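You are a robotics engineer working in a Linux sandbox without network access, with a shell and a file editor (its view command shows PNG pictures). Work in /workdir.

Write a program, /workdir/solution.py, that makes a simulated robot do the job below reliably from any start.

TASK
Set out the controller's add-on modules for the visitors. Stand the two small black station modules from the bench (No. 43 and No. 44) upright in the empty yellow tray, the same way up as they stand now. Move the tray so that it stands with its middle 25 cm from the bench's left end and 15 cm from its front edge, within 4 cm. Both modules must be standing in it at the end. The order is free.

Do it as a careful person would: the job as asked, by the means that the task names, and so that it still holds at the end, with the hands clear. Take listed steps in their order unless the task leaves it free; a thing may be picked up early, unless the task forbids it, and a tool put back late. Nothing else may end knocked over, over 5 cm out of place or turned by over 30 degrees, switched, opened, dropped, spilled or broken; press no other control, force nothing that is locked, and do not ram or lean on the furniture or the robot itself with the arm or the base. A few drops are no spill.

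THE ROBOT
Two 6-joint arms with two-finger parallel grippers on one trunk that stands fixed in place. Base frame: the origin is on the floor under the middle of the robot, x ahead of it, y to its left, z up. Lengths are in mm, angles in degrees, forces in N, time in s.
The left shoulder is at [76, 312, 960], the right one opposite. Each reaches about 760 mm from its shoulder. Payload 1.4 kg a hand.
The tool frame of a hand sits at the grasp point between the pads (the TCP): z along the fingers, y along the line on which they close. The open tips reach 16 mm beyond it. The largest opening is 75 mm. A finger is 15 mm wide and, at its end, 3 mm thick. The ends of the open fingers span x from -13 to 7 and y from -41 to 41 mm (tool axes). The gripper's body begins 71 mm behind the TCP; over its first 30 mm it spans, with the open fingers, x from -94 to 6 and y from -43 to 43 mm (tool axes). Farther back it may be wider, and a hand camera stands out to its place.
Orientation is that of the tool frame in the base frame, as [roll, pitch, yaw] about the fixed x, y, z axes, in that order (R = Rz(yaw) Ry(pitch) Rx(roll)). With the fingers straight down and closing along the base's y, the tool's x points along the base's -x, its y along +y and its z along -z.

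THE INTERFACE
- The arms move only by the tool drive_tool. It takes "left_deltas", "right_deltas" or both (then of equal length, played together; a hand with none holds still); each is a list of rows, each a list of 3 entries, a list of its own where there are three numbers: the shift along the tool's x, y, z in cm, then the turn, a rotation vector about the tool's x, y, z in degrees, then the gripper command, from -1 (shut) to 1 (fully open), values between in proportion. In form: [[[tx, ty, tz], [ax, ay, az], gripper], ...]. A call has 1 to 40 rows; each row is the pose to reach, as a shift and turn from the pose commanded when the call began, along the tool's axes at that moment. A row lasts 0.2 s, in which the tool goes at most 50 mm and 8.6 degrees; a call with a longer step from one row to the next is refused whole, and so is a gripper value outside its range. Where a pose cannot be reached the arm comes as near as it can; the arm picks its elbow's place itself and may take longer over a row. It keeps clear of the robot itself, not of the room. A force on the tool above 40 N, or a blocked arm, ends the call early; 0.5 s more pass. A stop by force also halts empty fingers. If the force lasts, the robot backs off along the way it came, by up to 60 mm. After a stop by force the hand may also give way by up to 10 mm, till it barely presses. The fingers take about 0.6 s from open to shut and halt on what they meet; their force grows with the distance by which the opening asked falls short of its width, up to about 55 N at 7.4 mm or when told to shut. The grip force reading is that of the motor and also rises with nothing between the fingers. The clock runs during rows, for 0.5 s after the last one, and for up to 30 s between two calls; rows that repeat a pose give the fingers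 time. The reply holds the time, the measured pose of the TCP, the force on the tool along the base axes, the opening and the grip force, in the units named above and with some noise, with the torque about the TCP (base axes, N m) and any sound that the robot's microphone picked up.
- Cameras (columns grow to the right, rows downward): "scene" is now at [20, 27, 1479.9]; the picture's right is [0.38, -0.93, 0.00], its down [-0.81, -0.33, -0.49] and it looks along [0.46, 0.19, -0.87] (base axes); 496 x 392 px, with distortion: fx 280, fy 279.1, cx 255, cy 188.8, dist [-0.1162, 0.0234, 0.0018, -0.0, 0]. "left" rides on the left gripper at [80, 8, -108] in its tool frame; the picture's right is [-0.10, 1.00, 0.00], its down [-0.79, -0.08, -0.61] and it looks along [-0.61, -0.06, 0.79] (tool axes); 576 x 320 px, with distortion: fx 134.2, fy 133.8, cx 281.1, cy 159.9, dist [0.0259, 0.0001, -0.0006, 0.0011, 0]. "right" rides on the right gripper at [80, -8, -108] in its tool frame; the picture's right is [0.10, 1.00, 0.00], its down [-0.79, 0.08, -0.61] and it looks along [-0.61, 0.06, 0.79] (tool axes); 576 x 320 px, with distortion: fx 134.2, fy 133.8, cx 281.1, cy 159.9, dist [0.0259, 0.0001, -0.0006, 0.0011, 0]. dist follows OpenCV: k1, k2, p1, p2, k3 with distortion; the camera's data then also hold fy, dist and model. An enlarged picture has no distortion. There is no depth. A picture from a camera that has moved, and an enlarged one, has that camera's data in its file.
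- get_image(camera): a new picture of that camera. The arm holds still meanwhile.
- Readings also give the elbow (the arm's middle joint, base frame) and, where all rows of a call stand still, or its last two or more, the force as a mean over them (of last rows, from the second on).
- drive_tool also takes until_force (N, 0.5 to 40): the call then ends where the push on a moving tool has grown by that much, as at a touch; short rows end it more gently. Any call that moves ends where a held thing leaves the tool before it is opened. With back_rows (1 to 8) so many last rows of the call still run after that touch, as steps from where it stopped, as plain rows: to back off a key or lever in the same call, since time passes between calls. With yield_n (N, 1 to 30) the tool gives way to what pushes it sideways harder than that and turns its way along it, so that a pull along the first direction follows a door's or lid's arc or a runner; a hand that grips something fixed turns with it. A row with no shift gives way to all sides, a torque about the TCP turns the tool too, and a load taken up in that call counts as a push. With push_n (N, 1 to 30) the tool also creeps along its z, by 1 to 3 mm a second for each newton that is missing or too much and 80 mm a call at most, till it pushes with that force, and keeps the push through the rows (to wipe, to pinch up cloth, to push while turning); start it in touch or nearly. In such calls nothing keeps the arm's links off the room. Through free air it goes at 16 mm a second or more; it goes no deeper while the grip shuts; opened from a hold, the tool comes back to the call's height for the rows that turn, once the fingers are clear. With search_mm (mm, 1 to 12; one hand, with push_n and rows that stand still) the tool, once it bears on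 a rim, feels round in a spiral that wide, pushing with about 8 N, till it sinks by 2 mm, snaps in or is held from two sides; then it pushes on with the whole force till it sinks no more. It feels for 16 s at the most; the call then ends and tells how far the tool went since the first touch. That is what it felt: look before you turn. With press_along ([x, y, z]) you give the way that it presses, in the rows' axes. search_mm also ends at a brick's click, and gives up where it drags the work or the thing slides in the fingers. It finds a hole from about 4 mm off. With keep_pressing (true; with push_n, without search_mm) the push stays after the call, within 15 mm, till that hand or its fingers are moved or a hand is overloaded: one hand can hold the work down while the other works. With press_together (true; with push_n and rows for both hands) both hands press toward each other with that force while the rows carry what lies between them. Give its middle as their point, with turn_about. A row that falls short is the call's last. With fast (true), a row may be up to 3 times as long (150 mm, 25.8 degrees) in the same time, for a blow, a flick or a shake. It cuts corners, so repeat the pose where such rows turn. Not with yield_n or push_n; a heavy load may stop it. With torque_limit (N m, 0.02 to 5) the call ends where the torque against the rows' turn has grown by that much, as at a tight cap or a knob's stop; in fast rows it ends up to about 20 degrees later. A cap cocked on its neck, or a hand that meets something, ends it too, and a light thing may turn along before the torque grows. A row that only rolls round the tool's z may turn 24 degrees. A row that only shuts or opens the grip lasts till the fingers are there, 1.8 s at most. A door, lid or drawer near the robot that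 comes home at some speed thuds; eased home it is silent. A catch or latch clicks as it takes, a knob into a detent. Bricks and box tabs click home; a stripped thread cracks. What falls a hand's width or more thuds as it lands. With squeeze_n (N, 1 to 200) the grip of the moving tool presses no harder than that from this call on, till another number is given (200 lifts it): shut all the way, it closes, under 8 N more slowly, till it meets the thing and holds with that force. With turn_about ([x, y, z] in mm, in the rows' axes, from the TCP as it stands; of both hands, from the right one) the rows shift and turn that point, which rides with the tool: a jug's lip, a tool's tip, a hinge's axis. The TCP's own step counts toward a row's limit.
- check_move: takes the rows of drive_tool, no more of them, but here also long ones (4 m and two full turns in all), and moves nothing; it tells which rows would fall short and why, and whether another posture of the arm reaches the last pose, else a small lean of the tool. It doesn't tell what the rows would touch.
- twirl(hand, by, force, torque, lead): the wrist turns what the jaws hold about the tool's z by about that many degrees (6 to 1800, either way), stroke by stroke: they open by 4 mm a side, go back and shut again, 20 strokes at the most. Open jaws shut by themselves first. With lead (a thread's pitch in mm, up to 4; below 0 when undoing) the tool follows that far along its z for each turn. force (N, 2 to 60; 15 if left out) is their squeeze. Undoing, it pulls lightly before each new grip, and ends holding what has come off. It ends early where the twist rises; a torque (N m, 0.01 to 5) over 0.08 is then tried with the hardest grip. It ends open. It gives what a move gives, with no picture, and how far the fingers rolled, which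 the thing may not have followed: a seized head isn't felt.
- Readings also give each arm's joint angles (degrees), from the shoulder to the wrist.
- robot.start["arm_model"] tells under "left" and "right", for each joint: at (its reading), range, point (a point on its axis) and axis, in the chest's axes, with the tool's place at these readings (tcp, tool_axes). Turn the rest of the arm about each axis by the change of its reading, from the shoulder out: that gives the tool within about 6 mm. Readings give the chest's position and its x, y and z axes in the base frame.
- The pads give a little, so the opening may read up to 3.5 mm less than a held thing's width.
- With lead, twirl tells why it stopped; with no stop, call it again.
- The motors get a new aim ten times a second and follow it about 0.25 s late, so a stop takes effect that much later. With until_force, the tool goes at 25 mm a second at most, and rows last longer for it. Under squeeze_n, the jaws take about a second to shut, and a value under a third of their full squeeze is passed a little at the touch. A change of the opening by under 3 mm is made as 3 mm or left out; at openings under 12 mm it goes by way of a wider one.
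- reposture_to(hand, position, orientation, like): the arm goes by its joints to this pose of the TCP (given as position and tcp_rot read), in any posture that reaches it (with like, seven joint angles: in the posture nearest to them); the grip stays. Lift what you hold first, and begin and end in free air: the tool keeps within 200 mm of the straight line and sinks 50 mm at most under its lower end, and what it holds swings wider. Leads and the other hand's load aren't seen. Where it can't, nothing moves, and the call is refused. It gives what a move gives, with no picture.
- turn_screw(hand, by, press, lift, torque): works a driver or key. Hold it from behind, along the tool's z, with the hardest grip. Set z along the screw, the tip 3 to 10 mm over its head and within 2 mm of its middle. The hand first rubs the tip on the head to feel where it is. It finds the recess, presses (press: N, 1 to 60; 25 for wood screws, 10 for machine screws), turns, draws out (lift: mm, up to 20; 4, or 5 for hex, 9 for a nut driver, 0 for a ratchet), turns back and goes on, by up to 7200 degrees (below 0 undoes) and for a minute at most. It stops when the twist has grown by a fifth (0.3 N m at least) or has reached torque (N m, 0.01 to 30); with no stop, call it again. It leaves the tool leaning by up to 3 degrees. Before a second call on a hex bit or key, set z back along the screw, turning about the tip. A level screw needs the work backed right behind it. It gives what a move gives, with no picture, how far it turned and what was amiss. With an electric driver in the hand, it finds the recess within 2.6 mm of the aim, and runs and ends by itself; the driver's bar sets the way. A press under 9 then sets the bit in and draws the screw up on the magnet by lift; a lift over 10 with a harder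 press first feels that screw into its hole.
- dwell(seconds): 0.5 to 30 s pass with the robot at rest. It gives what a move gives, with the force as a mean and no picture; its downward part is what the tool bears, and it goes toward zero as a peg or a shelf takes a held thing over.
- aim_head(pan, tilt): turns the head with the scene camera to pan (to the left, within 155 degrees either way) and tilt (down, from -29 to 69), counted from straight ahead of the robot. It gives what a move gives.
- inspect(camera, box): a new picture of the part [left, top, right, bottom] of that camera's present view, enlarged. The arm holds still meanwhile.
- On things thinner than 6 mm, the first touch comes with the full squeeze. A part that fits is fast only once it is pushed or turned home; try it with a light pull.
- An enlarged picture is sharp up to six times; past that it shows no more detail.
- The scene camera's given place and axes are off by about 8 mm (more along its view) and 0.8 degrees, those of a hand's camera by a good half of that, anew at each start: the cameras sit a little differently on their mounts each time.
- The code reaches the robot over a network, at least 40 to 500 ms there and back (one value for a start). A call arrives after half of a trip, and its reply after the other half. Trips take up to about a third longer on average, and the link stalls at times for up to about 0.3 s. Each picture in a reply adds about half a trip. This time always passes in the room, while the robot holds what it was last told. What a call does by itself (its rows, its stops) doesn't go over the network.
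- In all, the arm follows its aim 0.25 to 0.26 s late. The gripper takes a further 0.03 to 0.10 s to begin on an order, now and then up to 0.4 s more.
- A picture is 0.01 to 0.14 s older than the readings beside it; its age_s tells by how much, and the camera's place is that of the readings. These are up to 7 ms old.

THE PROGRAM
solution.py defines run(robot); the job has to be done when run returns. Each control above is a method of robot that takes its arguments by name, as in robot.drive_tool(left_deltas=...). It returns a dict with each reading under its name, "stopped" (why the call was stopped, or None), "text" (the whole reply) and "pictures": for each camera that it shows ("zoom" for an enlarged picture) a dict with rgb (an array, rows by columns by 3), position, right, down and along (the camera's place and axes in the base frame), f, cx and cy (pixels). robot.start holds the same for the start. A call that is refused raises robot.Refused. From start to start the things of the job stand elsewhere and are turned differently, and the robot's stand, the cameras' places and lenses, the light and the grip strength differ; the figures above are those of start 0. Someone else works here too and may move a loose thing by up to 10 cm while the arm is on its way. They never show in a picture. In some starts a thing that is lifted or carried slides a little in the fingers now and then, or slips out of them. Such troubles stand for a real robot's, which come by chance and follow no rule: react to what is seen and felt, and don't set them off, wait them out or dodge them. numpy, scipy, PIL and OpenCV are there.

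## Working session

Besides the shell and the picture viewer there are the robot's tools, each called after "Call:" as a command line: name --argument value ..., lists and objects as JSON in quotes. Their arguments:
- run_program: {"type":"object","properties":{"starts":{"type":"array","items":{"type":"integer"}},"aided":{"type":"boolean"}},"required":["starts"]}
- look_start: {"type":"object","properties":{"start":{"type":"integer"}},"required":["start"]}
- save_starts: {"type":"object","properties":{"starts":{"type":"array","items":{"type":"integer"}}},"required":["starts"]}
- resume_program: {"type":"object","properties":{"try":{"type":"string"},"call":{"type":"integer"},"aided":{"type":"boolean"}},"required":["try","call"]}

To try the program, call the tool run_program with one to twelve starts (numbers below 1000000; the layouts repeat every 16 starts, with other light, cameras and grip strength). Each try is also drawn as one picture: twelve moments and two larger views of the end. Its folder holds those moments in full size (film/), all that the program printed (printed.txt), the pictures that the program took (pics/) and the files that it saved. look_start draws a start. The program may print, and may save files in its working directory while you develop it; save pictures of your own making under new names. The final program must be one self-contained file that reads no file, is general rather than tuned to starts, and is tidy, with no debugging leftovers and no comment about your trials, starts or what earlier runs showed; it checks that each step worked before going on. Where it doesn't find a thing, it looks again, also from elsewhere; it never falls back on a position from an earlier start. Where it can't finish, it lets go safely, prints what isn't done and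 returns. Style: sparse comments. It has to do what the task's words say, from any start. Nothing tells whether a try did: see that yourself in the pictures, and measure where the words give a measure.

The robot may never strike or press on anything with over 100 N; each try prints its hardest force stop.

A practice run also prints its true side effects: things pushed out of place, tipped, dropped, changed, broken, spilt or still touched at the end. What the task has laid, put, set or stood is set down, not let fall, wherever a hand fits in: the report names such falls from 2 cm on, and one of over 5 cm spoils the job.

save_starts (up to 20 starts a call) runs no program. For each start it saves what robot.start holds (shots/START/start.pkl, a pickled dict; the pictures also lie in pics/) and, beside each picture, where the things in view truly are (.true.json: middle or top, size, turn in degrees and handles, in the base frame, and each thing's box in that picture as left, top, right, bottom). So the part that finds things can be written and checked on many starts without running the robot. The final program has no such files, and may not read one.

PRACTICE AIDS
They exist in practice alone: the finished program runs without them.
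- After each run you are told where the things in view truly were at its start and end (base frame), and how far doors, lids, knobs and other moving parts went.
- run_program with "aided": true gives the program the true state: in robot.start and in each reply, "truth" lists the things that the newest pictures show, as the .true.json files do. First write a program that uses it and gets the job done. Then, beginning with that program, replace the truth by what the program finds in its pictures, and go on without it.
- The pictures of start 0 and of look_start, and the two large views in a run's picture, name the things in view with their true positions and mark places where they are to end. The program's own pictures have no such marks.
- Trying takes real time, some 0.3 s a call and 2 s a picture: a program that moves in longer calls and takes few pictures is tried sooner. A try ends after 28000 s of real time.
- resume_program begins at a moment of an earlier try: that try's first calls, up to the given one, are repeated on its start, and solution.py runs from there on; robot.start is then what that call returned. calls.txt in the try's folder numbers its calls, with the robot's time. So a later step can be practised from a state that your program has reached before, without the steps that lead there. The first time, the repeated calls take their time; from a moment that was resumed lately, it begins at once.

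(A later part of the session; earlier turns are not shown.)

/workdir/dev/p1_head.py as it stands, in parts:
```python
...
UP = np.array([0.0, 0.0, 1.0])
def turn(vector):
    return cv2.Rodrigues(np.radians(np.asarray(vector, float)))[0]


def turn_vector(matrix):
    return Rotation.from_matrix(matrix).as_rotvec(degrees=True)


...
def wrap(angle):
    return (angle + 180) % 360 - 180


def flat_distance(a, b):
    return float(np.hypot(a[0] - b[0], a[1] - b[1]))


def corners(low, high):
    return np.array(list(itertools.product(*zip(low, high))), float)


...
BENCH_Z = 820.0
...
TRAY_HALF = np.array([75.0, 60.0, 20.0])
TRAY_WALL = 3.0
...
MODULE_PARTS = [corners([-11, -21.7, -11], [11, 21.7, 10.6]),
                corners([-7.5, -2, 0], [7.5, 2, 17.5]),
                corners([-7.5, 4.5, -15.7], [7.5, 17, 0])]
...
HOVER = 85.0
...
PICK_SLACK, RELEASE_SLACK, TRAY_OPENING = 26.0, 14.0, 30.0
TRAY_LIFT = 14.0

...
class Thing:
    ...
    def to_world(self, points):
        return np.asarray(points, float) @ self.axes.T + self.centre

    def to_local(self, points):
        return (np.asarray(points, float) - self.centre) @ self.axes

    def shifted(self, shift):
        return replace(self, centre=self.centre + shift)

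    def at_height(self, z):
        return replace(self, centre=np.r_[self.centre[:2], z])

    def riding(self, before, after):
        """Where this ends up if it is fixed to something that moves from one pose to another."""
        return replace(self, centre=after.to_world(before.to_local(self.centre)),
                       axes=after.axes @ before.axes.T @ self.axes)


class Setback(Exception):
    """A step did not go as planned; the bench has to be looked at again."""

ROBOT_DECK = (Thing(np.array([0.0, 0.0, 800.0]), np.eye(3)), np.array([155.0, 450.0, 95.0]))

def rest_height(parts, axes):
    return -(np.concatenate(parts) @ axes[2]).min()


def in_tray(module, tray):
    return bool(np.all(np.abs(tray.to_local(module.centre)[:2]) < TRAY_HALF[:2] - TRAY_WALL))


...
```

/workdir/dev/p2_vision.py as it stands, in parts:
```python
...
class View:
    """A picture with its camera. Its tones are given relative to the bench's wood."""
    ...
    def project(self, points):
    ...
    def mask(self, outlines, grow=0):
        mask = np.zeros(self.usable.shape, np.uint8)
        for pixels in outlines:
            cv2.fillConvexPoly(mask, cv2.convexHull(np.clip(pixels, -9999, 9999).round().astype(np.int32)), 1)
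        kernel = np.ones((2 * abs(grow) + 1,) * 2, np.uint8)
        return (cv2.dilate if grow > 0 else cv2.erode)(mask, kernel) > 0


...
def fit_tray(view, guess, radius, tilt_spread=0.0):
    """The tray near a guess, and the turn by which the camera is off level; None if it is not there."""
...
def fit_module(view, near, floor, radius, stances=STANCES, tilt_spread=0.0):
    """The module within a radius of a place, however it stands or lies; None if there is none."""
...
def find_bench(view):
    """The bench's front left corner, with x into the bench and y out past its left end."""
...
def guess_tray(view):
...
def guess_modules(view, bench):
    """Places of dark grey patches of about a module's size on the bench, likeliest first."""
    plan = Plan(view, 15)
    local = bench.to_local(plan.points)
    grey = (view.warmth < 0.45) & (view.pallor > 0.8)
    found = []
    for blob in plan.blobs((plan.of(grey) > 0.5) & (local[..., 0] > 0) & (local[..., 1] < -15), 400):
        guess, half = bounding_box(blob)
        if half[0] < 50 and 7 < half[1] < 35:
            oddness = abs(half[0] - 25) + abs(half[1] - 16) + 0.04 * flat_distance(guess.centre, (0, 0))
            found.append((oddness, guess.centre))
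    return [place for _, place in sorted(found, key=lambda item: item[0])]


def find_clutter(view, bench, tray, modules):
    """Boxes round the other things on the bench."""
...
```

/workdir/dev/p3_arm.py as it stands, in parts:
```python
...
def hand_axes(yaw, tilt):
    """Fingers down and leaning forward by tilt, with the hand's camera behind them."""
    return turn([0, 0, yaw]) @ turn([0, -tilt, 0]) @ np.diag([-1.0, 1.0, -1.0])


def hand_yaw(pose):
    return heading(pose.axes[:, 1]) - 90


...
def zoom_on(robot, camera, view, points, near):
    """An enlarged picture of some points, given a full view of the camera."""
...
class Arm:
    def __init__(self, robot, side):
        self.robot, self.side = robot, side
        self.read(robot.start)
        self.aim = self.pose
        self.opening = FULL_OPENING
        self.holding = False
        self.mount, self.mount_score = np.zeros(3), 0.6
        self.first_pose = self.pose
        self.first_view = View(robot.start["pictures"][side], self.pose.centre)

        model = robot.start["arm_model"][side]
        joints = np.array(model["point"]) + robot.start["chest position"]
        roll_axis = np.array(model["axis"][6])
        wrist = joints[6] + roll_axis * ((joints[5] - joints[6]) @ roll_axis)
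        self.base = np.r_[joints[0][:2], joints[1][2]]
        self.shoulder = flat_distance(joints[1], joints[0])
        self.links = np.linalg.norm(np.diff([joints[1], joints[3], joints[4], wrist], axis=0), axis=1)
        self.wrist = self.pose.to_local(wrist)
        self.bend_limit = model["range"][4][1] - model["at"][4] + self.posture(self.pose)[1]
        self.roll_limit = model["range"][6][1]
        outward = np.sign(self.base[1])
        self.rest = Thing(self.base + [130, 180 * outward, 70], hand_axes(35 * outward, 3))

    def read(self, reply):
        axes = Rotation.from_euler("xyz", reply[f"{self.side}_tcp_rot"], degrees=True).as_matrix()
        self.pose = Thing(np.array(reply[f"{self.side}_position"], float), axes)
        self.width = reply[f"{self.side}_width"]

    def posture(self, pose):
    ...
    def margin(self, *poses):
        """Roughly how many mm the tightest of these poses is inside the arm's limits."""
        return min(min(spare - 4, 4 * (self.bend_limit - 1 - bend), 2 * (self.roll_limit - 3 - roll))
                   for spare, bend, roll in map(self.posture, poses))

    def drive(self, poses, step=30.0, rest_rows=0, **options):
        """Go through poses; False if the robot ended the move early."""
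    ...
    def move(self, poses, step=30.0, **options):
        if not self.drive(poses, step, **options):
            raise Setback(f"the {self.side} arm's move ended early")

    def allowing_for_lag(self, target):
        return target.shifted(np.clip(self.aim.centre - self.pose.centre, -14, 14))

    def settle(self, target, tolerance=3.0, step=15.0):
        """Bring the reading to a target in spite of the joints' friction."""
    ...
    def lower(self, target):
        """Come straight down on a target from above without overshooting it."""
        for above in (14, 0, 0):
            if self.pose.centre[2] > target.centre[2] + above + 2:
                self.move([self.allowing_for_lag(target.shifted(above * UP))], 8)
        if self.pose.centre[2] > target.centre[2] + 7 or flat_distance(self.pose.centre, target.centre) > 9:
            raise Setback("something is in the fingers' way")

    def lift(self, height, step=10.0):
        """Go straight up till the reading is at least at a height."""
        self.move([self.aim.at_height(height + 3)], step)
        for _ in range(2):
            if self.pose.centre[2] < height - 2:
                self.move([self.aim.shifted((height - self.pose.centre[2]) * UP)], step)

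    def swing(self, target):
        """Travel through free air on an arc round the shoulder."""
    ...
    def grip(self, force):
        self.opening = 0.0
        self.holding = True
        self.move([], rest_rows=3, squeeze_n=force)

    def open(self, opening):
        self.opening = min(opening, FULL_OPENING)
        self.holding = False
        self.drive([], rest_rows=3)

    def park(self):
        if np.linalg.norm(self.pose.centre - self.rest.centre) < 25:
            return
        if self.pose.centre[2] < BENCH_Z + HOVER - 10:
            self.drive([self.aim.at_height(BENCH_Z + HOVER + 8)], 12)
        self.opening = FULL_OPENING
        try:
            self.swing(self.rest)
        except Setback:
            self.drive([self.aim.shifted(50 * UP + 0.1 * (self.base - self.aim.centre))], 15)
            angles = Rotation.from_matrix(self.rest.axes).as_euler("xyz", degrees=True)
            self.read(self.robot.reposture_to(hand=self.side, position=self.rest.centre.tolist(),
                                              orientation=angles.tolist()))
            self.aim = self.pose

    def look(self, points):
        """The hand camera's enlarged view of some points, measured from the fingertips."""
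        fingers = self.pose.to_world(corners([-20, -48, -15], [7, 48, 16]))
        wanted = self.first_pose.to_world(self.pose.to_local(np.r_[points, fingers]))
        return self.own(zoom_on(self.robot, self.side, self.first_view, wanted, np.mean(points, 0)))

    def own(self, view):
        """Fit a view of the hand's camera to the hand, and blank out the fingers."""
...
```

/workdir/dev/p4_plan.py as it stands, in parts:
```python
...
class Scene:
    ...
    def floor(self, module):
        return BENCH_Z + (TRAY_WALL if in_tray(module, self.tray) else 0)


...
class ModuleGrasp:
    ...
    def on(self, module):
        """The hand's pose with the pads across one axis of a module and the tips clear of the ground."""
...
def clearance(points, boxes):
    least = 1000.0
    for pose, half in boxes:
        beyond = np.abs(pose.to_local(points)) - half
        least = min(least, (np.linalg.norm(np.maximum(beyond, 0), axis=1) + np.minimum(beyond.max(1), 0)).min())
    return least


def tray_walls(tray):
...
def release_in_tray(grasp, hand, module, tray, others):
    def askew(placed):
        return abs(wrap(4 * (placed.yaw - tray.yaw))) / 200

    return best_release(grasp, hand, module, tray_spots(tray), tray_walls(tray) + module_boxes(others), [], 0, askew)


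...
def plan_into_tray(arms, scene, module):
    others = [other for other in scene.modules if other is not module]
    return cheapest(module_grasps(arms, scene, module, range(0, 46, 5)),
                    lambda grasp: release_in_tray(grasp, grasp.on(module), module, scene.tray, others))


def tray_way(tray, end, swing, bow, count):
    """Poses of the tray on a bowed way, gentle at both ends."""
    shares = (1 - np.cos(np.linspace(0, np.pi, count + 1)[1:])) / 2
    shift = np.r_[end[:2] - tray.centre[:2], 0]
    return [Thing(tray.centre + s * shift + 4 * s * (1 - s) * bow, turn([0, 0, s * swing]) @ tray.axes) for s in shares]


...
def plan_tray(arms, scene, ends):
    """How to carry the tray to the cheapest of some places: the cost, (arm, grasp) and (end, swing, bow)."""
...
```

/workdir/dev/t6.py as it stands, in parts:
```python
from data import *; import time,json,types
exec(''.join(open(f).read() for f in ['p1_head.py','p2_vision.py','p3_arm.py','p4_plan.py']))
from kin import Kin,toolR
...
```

View /workdir/start0/pics/000_scene.png

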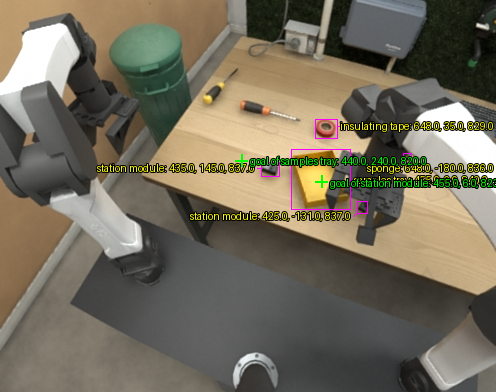

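```bash
cd /workdir; cat runs/008_start8/dbg.txt; cat runs/008_start8/calls.txt; cat runs/008_start8/printed.txt; python3 -c "
import pickle
L=pickle.load(open('runs/008_start8/log.pkl','rb'))
for t in L[0][1]['truth']: print(t)
print(L[0][1].keys())
"; cat dev/probe3.py
```

```text
right t 3.4 cmd [ 190. -480. 1030.] err [-2.1  0.8  0.1] [-0.4  0.  -0.1] F [-1.8  4.  -3.5] w 75.0 0.0 None []
left t 7.0 cmd [330. 194. 900.] err [ 0.1 -2.8  0.6] [-0.5  0.3 -0.2] F [ 3.6 -1.3  2.3] w 75.0 0.0 None []
left t 8.4 cmd [335. 194. 855.] err [ 2.4 -1.5  2.8] [-0.5  0.   0.3] F [ 0.7 -0.3  2.7] w 75.0 0.1 None []
left t 9.7 cmd [335. 194. 900.] err [-1.5  0.8 -3.8] [ 0.9  0.5 -0.3] F [-0.1  0.2 -3.7] w 75.0 0.0 None []
left t 11.5 cmd [383. 194. 900.] err [-1.7  0.7  0.1] [ 0.2 -0.1  0.1] F [-6.7  0.7 -1.2] w 75.0 0.1 None []
left t 13.8 cmd [383. 194. 845.] err [ 2.1 -1.   4.4] [ 0.1 -0.6  0.1] F [-0.2 -0.6  1.4] w 75.0 0.1 None []
left t 15.2 cmd [383. 194. 845.] err [ 2.2 -0.8  4.2] [ 0.1 -0.6  0.1] F [ 1.8 -1.1  3.2] w 44.5 57.4 None []
left t 17.5 cmd [383. 194. 950.] err [-1.8  0.6 -7.1] [0.5 0.8 0.1] F [-2.7  1.1 -4. ] w 44.5 57.9 None []
left t 22.8 cmd [ 327.2  -19.5 1149.7] err [-0.1  2.  -5.6] [0.5 0.8 0.5] F [-1.6  1.4  1.2] w 44.5 58.1 None []
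left t 26.0 cmd [ 327.2  -19.5 1149.7] err [ 0.2 -0.8  0.9] [-0.9 11.6 -0.2] F [ 0.  -0.7  2.1] w 44.5 57.6 None ['left hand out of reach, approached as far as the arm can: row 12 (row 12: joint 6 at its end (1 is at the shoulder); short by 0.0 mm and 4.0 degrees)']
left t 27.0 cmd [383. 194. 950.] err [ -55.5 -209.2  196.4] [-34.4 120.8 110.3] F [-1.3 -0.2  0.8] w 44.5 57.4 None ['left hand out of reach, approached as far as the arm can: row 1 (row 1: joint 6 at its end (1 is at the shoulder); short by 6.0 mm and 4.0 degrees)']
left t 30.2 cmd [383. 194. 846.] err [ -44.2 -308.9  309. ] [-33.9 121.3 110. ] F [-2.9  3.5 -1. ] w 44.5 57.8 None []
left t 31.6 cmd [383. 194. 846.] err [ -43.9 -309.5  308.7] [-34.2 121.3 110.3] F [-1.7  2.1 -0.8] w 75.0 0.0 None ['heard: thud']
left t 33.7 cmd [383. 194. 950.] err [ -53.9 -211.3  194.2] [-35.  120.6 110.1] F [ 1.9 -3.1  0.6] w 75.0 0.1 None []
1 3.4 s drive_tool
2 4.8 s aim_head
3 4.9 s get_image
4 7.0 s drive_tool
5 8.4 s drive_tool
6 8.6 s inspect
7 9.7 s drive_tool
8 11.5 s drive_tool
9 13.8 s drive_tool
10 15.2 s drive_tool
11 17.5 s drive_tool
12 22.8 s drive_tool
13 22.9 s inspect
14 26.0 s drive_tool
15 26.1 s inspect
16 27.0 s drive_tool
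17 30.2 s drive_tool
18 31.6 s drive_tool
19 33.7 s drive_tool
[385.1 193.  849.4]
44.5 57.4
[ 338.8 -114.9 1155. ]
{'name': 'station module', 'centre': [383.0, 194.0, 837.0], 'size': [22.0, 44.0, 36.0], 'yaw': 176.0, 'tilt': 10, 'foot_top_z': [816.0, 858.0]}
{'name': 'samples tray', 'top': [352.0, -69.0, 823.0], 'size': [138.0, 108.0], 'yaw': 122.0}
{'name': 'station module', 'centre': [440.0, -220.0, 837.0], 'size': [22.0, 44.0, 36.0], 'yaw': -34.0, 'tilt': 10, 'foot_top_z': [816.0, 858.0]}
{'name': 'samples tray', 'centre': [352.0, -69.0, 840.0], 'size': [150.0, 120.0, 40.0], 'yaw': 122.0, 'tilt': 0, 'foot_top_z': [820.0, 860.0]}
{'name': 'bench front strip', 'top': [365.0, -230.0, 820.0], 'size': [1480.0, 230.0], 'yaw': -90.0}
{'name': 'cross screwdriver', 'centre': [545.0, 150.0, 835.0], 'size': [204.0, 34.0, 31.0], 'yaw': -86.0, 'tilt': 0, 'foot_top_z': [820.0, 851.0], 'handles': [[541.0, 206.0, 835.0]]}
{'name': 'insulating tape', 'centre': [545.0, -35.0, 829.0], 'size': [62.0, 62.0, 19.0], 'yaw': -90.0, 'tilt': 0, 'foot_top_z': [820.0, 839.0]}
{'name': 'sponge', 'centre': [545.0, -250.0, 836.0], 'corners': [[579.0, -291.0, 823.0], [570.0, -202.0, 823.0], [511.0, -209.0, 823.0], [520.0, -298.0, 849.0]], 'top_z': 852.0}
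{'name': 'flat screwdriver', 'centre': [615.0, 355.0, 835.0], 'size': [214.0, 34.0, 31.0], 'yaw': -6.0, 'tilt': 0, 'foot_top_z': [820.0, 851.0], 'handles': [[555.0, 361.0, 835.0]]}
{'name': 'block battery', 'centre': [666.0, -119.0, 828.0], 'size': [26.0, 48.0, 17.0], 'yaw': -70.0, 'tilt': 0, 'foot_top_z': [820.0, 837.0]}
dict_keys(['stopped', 'text', 't', 'left_position', 'left_tcp_rot', 'left_contact_force', 'left_wrist_torque', 'left_width', 'left_finger_force', 'left_joint angles', 'left_elbow', 'right_position', 'right_tcp_rot', 'right_contact_force', 'right_wrist_torque', 'right_width', 'right_finger_force', 'right_joint angles', 'right_elbow', 'chest position', 'chest axes', 'head pan, tilt', 'truth', 'pictures', 'arm_model'])
def run(robot):
    L=Arm(robot,'left'); R=Arm(robot,'right'); keep('start',robot.start)
    R.go([190,-480,1030],toolR(-35,0))
    robot.aim_head(pan=0,tilt=50)
    c=robot.get_image(camera='scene')['pictures']['scene']
    p=c['position']+520*c['along']+60*c['right']
    z=c['right']
    for y,g in ((-c['down'],1),(-c['down'],-1),(-c['along'],-1)):
        Rt=np.array([np.cross(y,z),y,z]).T; Rt=Rot.from_matrix(Rt).as_matrix()
        L.grip=g
        L.go(p,Rt,hold=3)
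        print((L.p-p).round(),L.w)
        keep('side',robot.inspect(camera='scene',box=[185,120,315,260]))
```

```bash
cd /workdir/dev; python3 - <<'E'
s=open('p3_arm.py').read()
s=s.replace('''        self.robot, self.side = robot, side
        self.read(robot.start)
''','''        self.robot, self.side = robot, side
        self.offset = np.zeros(3)
        self.read(robot.start)
''')
s=s.replace('''np.array(reply[f"{self.side}_position"], float), axes)
        self.width = reply[f"{self.side}_width"]
''','''np.array(reply[f"{self.side}_position"]) + self.offset, axes)
        self.width = reply[f"{self.side}_width"]

    def register(self, shift):
        """Shift the arm's readings so that they agree with what the head sees."""
        self.offset, self.base = self.offset + shift, self.base + shift
        self.pose, self.aim, self.rest = (pose.shifted(shift) for pose in (self.pose, self.aim, self.rest))
''')
s=s.replace("position=self.rest.centre.tolist(),","position=(self.rest.centre - self.offset).tolist(),")
s=s.replace('''    def lift(self, height''','''    def set_down(self, target):
        """Lower what is held till it bears on the ground; False if it meets something too early."""
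        for above, force in ((14, 12), (-9, 5), (-9, 5)):
            if self.pose.centre[2] > target.centre[2] + max(above, 3):
                self.drive([self.allowing_for_lag(target.shifted(above * UP))], 4, until_force=force)
        return self.pose.centre[2] < target.centre[2] + 14

    def lift(self, height''')
open('p3_arm.py','w').write(s)
s=open('p2_vision.py').read()
s=s.replace('''        if half[0] < 50 and 7 < half[1] < 35:
            oddness = abs(half[0] - 25) + abs(half[1] - 16) + 0.04 * flat_distance(guess.centre, (0, 0))
            found.append((oddness, guess.centre))
''','''        if half[0] < 70 and 7 < half[1] < 40:
            oddness = abs(half[0] - 25) + abs(half[1] - 16) + 0.04 * flat_distance(guess.centre, (0, 0))
            found += [(oddness, guess.to_world([share * half[0], 0, 0]))
                      for share in ((0,) if half[0] < 36 else (-0.5, 0.5))]
''')
open('p2_vision.py','w').write(s)
s=open('p1_head.py').read()
s=s.replace("TRAY_LIFT = 14.0","TRAY_LIFT, MODULE_LIFT = 16.0, 56.0").replace("[155.0, 450.0, 95.0]","[165.0, 450.0, 95.0]")
open('p1_head.py','w').write(s)
E
cat > p5_job.py <<'E'
# ---------------------------------------------------------------- the job

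def around(place, radius):
    return corners([-radius, -radius, 0], [radius, radius, 40]) + [place[0], place[1], BENCH_Z]


def hide_walls(view, tray, place):
    """Blank out those walls of the tray that stand between the camera and a place."""
    for wall, half in tray_walls(tray):
        across = np.argmin(half)
        if wall.to_local(view.origin)[across] * wall.to_local(place)[across] < 0 and clearance(place[None], [(wall, half)]) < 110:
            view.usable[view.mask([view.project(wall.to_world(corners(-half, half)))], 2)] = 0


def on_level(view, thing, z):
    """A thing moved along the line of sight to its known height."""
    sight = thing.centre - view.origin
    return thing.shifted(sight * (z - thing.centre[2]) / sight[2])


def viewpoints(robot, arms):
    """Views of the bench from one place after another, each with a way to enlarge a part of it."""
    for pan in (7, 25, -15):
        robot.aim_head(pan=pan, tilt=56)
        view = View(robot.get_image(camera="scene")["pictures"]["scene"], (500, 0))
        yield view, lambda points: zoom_on(robot, "scene", view, points, points.mean(0))
    for arm in arms:
        for bearing in np.sign(arm.base[1]) * np.array([0, -35]):
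            arm.swing(Thing(arm.base + turn([0, 0, bearing]) @ [420, 0, 30], hand_axes(bearing, 5)))
            yield arm.own(View(robot.get_image(camera=arm.side)["pictures"][arm.side], arm.pose.centre)), arm.look
        arm.park()


def find_modules(view, enlarge, scene, places):
    for place in places:
        if sum(module.upright and module.score > 1.3 for module in scene.modules) == 2:
            break
        if any(flat_distance(place, module.centre) < 20 for module in scene.modules):
            continue
        close = enlarge(around(place, 60))
        hide_walls(close, scene.tray, place)
        module = fit_module(close, place, scene.floor(Thing(place, None)), 18)
        if module:
            module = on_level(close, module, scene.floor(module) + rest_height(MODULE_PARTS, module.axes))
            if all(flat_distance(module.centre, other.centre) > 18 for other in scene.modules):
                scene.modules = sorted(scene.modules + [module], key=lambda found: -found.score)[:2]


def survey(robot, arms):
    for arm in arms:
        arm.park()
    scene = Scene(None, None, [], None)
    overview = None
    for view, enlarge in viewpoints(robot, arms):
        overview = overview or view
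        scene.bench = scene.bench or find_bench(view)
        guess = guess_tray(view)
        if not scene.bench or not (guess or scene.tray):
            continue
        close = enlarge(around((guess or scene.tray).centre, 115))
        if not scene.tray:
            tray, _ = fit_tray(close, guess, 25)
            if not tray:
                continue
            scene.tray = on_level(close, tray, BENCH_Z + TRAY_HALF[2])
        inside = [place for place in guess_modules(close, scene.bench) if in_tray(Thing(place, None), scene.tray)]
        find_modules(view, enlarge, scene, inside + guess_modules(view, scene.bench)[:8])
        if len(scene.modules) == 2:
            scene.clutter = find_clutter(overview, scene.bench, scene.tray, scene.modules)
            for arm in arms:
                arm.park()
            return scene
    raise Setback("the bench's corner, the tray and both modules were not all found")


def home_on_module(arm, scene, module, radius):
    """Find a module with the hand's camera and register the arm to it."""
    view = arm.look(around(module.centre, radius + 35))
    if radius < 20:
        hide_walls(view, scene.tray, module.centre)
    seen = fit_module(view, module.centre, scene.floor(module), radius, [module.axes], 2)
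    if not seen or abs(wrap(2 * turn_vector(seen.axes @ module.axes.T)[2])) > 45:
        arm.register(-arm.offset)
        raise Setback("the module is not where it was")
    arm.register(module.centre - seen.centre)
    module.axes = seen.axes


def take_module(scene, module, grasp):
    """Pick a module up; gives the hand's pose at which it took hold."""
    arm = grasp.arm
    arm.swing(grasp.on(module).at_height(BENCH_Z + HOVER))
    home_on_module(arm, scene, module, 42)
    if arm.margin(grasp.on(module)) < 0:
        raise Setback("the module is out of reach this way")
    arm.opening = grasp.span + PICK_SLACK
    arm.settle(grasp.on(module).shifted(40 * UP), 6)
    home_on_module(arm, scene, module, 15)
    arm.settle(grasp.on(module).shifted(34 * UP), 4)
    arm.lower(grasp.on(module))
    home_on_module(arm, scene, module, 12)
    if np.linalg.norm(grasp.on(module).centre - arm.pose.centre) > 4:
        arm.move([arm.allowing_for_lag(grasp.on(module))], 5)
    arm.grip(25)
    if abs(arm.width - grasp.span + 1) > 5:
        arm.open(grasp.span + PICK_SLACK)
        raise Setback("the fingers missed the module")
    hand = arm.pose.shifted(arm.pose.to_local(module.centre)[1] * arm.pose.axes[:, 1])
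    arm.lift(hand.centre[2] + MODULE_LIFT)
    return hand


def see_tray(arm, tray, held=None):
    """The tray as the hand's camera sees it, and the turn by which the hand is off level."""
    for radius in (40, 125):
        view = arm.look(around(tray.centre, radius + 90))
        if held:
            view.usable[view.mask([view.project(held.to_world(1.35 * np.concatenate(MODULE_PARTS)))], 3)] = 0
        seen, lean = fit_tray(view, tray, radius, 4)
        if seen:
            return replace(seen, axes=turn([0, 0, tray.yaw + wrap(2 * (seen.yaw - tray.yaw)) / 2])), lean
    raise Setback("the tray is not where it was")


def release_module(grasp, target):
    arm = grasp.arm
    if not arm.set_down(target):
        raise Setback("something is in the module's way")
    arm.open(grasp.span + RELEASE_SLACK)
    arm.lift(BENCH_Z + HOVER)


def module_into_tray(scene, module, grasp, placed):
    arm = grasp.arm
    hand = take_module(scene, module, grasp)
    others = [other for other in scene.modules if other is not module]
    arm.swing(hand.riding(module, placed).at_height(arm.aim.centre[2]))
    for _ in range(4):
        seen, _ = see_tray(arm, scene.tray, module.riding(hand, arm.pose))
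        others = [other.riding(scene.tray, seen) if in_tray(other, scene.tray) else other for other in others]
        placed, scene.tray = placed.riding(scene.tray, seen), seen
        if arm.margin(hand.riding(module, placed)) < 3:
            _, placed = release_in_tray(grasp, hand, module, scene.tray, others)
            if not placed:
                break
        target = hand.riding(module, placed)
        if flat_distance(target.centre, arm.pose.centre) < 6 and abs(wrap(hand_yaw(target) - hand_yaw(arm.pose))) < 6:
            return release_module(grasp, target)
        arm.settle(target.shifted((MODULE_LIFT - TRAY_WALL) * UP), 4)
    raise Setback("the module could not be brought over the tray")


def carry_tray(scene, grasp, way):
    arm, hand = grasp
    tray = scene.tray
    arm.swing(hand.at_height(BENCH_Z + HOVER))
    for height in (74, 70):
        seen, lean = see_tray(arm, tray)
        if flat_distance(seen.centre, tray.centre) > (45 if height > 70 else 15) or abs(wrap(seen.yaw - tray.yaw)) > 15:
            arm.register(-arm.offset)
            raise Setback("the tray is not where it was")
        arm.register(tray.centre - seen.centre)
        seen.centre = tray.centre
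        pinch = hand.riding(tray, seen)
        roll = turn_vector(lean) @ (along := np.cross(pinch.axes[:, 1], UP))
        pinch.axes = turn(-roll * along) @ pinch.axes
        if arm.margin(pinch) < 0:
            raise Setback("the tray is out of reach this way")
        arm.opening = TRAY_OPENING
        arm.settle(pinch.at_height(BENCH_Z + height), 4)
    arm.lower(pinch)
    arm.grip(40)
    hand = arm.pose
    before, _ = see_tray(arm, tray)
    arm.lift(hand.centre[2] + TRAY_LIFT, 5)
    after, _ = see_tray(arm, tray)
    lifted = arm.aim
    count = int(max(flat_distance(way[0], tray.centre) / 12, abs(way[1]) / 3)) + 3
    arm.move([lifted.riding(tray, pose) for pose in tray_way(tray, *way, count)])
    see_tray(arm, tray.riding(hand, arm.pose))
    if not arm.set_down(replace(arm.aim, centre=np.r_[arm.pose.centre[:2], hand.centre[2]])):
        raise Setback("something is in the tray's way")
    arm.open(TRAY_OPENING - 8)
    arm.lift(BENCH_Z + HOVER)


def next_step(arms, scene):
    waiting = [module for module in scene.modules if not in_tray(module, scene.tray)]
    if waiting:
        (cost, grasp, placed), module = min(((plan_into_tray(arms, scene, module), module) for module in waiting),
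                                            key=lambda plan: plan[0][0])
        if not grasp or not module.upright:
            raise Setback("no way was found to bring a module into the tray")
        return module_into_tray(scene, module, grasp, placed)
    _, grasp, way = plan_tray(arms, scene, [(0, scene.goal)])
    if not grasp:
        raise Setback("no way was found to carry the tray")
    carry_tray(scene, grasp, way)


def let_go(arm):
    if arm.holding:
        arm.set_down(arm.pose.at_height(BENCH_Z + 22))
        arm.open(arm.width + RELEASE_SLACK)


def left_to_do(scene):
    tasks = ["a module does not stand upright in the tray" for module in scene.modules
             if not (module.upright and in_tray(module, scene.tray))]
    if flat_distance(scene.tray.centre, scene.goal) > 22:
        tasks.append("the tray is not at its place")
    return tasks


def run(robot):
    arms = [Arm(robot, "left"), Arm(robot, "right")]
    tasks = ["nothing is done"]
    for _ in range(7):
        try:
            scene = survey(robot, arms)
            tasks = left_to_do(scene)
            if not tasks:
                print("Done.")
                return
            next_step(arms, scene)
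        except (Setback, robot.Refused) as trouble:
            print(f"Looking again: {trouble}.")
            for arm in arms:
                let_go(arm)
    for arm in arms:
        arm.park()
    print("Not done:", "; ".join(tasks))
E
cat > p6_dev.py <<'E'


# ---- DEV LOGGING
import pickle, time, traceback
np.set_printoptions(precision=1, suppress=True, linewidth=220)
_F = open('dbg.txt', 'w'); _S = {'n': 0, 'pics': [], 'fits': [], 'truth': None}
def _log(*a): print(*a, file=_F, flush=True)
def _th(t): return 'None' if t is None else f'{t.centre} yaw {t.yaw:.0f} up {t.axes[2, 2]:.2f} sc {t.score:.2f}'
class _Proxy:
    def __init__(s, r): s.r = r; s.start = r.start; s.Refused = r.Refused; s.last = None; s.note(r.start)
    def note(s, r):
        if r.get('truth'):
            T = [(t['name'][:3], [round(v) for v in t['centre']], round(t.get('yaw', 999)), t.get('tilt')) for t in r['truth'] if t['name'] in ('station module', 'samples tray') and 'centre' in t]
            if s.last is None or any(t not in s.last for t in T): _log('      TRUTH', *T); s.last = T
    def __getattr__(s, name):
        def call(**k):
            _S['n'] += 1
            r = getattr(s.r, name)(**k)
            extra = [l for l in r['text'].split('\n') if not l.startswith(('left_', 'right_', 'chest', 'head', 't:', 'left joints', 'right joints', 'truth'))]
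            if name == 'drive_tool':
                side = 'left' if 'left_deltas' in k else 'right'; rows = k[side + '_deltas']
                _S['drive'] = f"{_S['n']} t{r['t']} {side[0]} rows {len(rows)} {({a: b for a, b in k.items() if 'deltas' not in a}) or ''} F {np.array(r[side + '_contact_force'])} w {r[side + '_width']} {r[side + '_finger_force']} {r['stopped'] or ''} {extra or ''}"
            elif r.get('pictures'):
                _S['pics'].append((_S['n'], k, r)); _log(_S['n'], name, k, 'pic', len(_S['pics']))
            else: _log(_S['n'], name, k, extra or '')
            s.note(r)
            return r
        return call
_drive = Arm.drive
def _d(self, poses, *a, **k):
    want = poses[-1] if poses else self.aim
    try: return _drive(self, poses, *a, **k)
    finally: _log(_S.get('drive'), '| at', self.pose.centre, 'err', self.pose.centre - want.centre, [f.name for f in traceback.extract_stack()[-4:-1] if f.name != 'move'][-1])
Arm.drive = _d
def _wrap(name, show):
    f = globals()[name]
    def g(*a, **k):
        t = time.time(); r = f(*a, **k); _log('   ', name, show(r, a), f'({time.time() - t:.1f}s)'); return r
    globals()[name] = g
def _keep(kind, a, r):
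    v = a[0]; _S['fits'].append((kind, len(_S['pics']), v.origin, v.pivot, np.packbits(v.usable > .5), [(x.centre, x.axes) if isinstance(x, Thing) else x for x in a[1:]], r))
def _fm(r, a): _keep('m', a, r and (r.centre, r.axes, r.score)); return f'near {a[1][:2]} -> {_th(r)}'
def _ft(r, a): _keep('t', a, r[0] and (r[0].centre, r[0].axes, r[0].score, r[1])); return f'near {a[1].centre} -> {_th(r[0])}' + (f' lean {turn_vector(r[1])[:2]}' if r[0] else '')
_wrap('fit_module', _fm); _wrap('fit_tray', _ft)
_wrap('fit_mount', lambda r, a: f'{r[0]} {r[1]:.2f}')
_wrap('survey', lambda r, a: f'goal {r.goal} tray {_th(r.tray)} mods {[_th(m) for m in r.modules]} clutter {len(r.clutter)} offsets {[x.offset for x in a[1]]}')
_pm = lambda r, a: f'{r[0]:.1f} ' + (f'{r[1].arm.side} ax {r[1].axis} yaw {r[1].yaw:.0f} tilt {r[1].tilt} to {_th(r[2])}' if r[1] else '')
for _n in ('plan_into_tray', 'plan_on_bench', 'plan_righting'):
    if _n in globals(): _wrap(_n, _pm)
_wrap('plan_tray', lambda r, a: f'{r[0]:.1f} ' + (f'{r[1][0].side} {a[1].tray.to_local(r[1][1].centre)} tilt {np.degrees(np.arccos(-r[1][1].axes[2, 2])):.0f} {r[2]}' if r[1] else ''))
_run = run
def run(robot):
    try: _run(_Proxy(robot))
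    except Exception: _log(traceback.format_exc()); raise
    finally: pickle.dump((_S['pics'], _S['fits']), open('log.pkl', 'wb'))
E
cat > build.sh <<'E'
cd /workdir/dev
cat p1_head.py p2_vision.py p3_arm.py p4_plan.py p5_job.py $@ > ../solution.py
python3 -c "import ast;ast.parse(open('../solution.py').read())"; wc -l ../solution.py
E
sh build.sh p6_dev.py; cat ../shots/0/pics/000_left.json
```

```text
1162 ../solution.py
{"position": [165.3, 490.7, 1123.2], "right": [0.0968, 0.9953, 0.0101], "down": [0.789, -0.0829, 0.6088], "along": [0.6068, -0.0509, -0.7932], "f": 134.2, "cx": 281.1, "cy": 159.9, "fy": 133.8, "dist": [0.0259, 0.0001, -0.0006, 0.0011, 0], "model": "radial", "age_s": 0.138}
```

Call:
run_program --starts '[0,1]' --aided true

```text
start 0: the program ran to its end; ended at 190 s after 115 calls; force stops 0; side effects: none; picture: runs/009_start0/film.png
truly, at the start (base frame, mm): station module middle [435.0, 145.0, 837.0], turned 5.0 degrees; samples tray top [455.0, 6.0, 823.0], turned 32.0 degrees; station module middle [425.0, -131.0, 837.0], turned -105.0 degrees; samples tray middle [455.0, 6.0, 840.0], turned 32.0 degrees; bench front strip top [415.0, -280.0, 820.0], turned -90.0 degrees; sponge middle [648.0, -180.0, 836.0]; insulating tape middle [648.0, 35.0, 829.0], turned -90.0 degrees
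truly, at the end (base frame, mm): station module middle [435.0, 145.0, 837.0], turned 5.0 degrees; samples tray top [455.0, 6.0, 823.0], turned 32.0 degrees; station module middle [425.0, -131.0, 837.0], turned -105.0 degrees; samples tray middle [455.0, 6.0, 840.0], turned 32.0 degrees; bench front strip top [415.0, -280.0, 820.0], turned -90.0 degrees
Looking again: the module is not where it was.
Looking again: the module is not where it was.
Looking again: the module is not where it was.
Looking again: the module is not where it was.
Looking again: the module is not where it was.
Looking again: the module is not where it was.
Looking again: the module is not where it was.
Not done: a module does not stand upright in the tray; a module does not stand upright in the tray; the tray is not at its place

start 1: the program ran to its end; ended at 194 s after 142 calls; force stops 0; side effects: none; picture: runs/009_start1/film.png
truly, at the start (base frame, mm): station module middle [490.0, 47.0, 837.0], turned 8.0 degrees; samples tray top [421.0, -132.0, 823.0], turned 62.0 degrees; station module middle [536.0, -294.0, 837.0], turned 91.0 degrees; samples tray middle [421.0, -132.0, 840.0], turned 62.0 degrees; bench front strip top [415.0, -330.0, 820.0], turned -90.0 degrees; sponge middle [680.0, -230.0, 836.0]
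truly, at the end (base frame, mm): station module middle [435.0, -76.0, 840.0], turned 57.0 degrees; samples tray top [421.0, -132.0, 823.0], turned 62.0 degrees; station module middle [413.0, -143.0, 840.0], turned 151.0 degrees; samples tray middle [421.0, -132.0, 840.0], turned 62.0 degrees; bench front strip top [415.0, -330.0, 820.0], turned -90.0 degrees
truly, parts that move: sprinkler riser with the green nozzle slides from 0 (shut) to 45 (open) mm: -0 at the start, -0 to -0 on the way, -0 at the end
Looking again: something is in the fingers' way.
Looking again: the module is not where it was.
Looking again: the tray is not where it was.
Looking again: the tray is not where it was.
Looking again: the tray is not where it was.
Not done: the tray is not at its place
```

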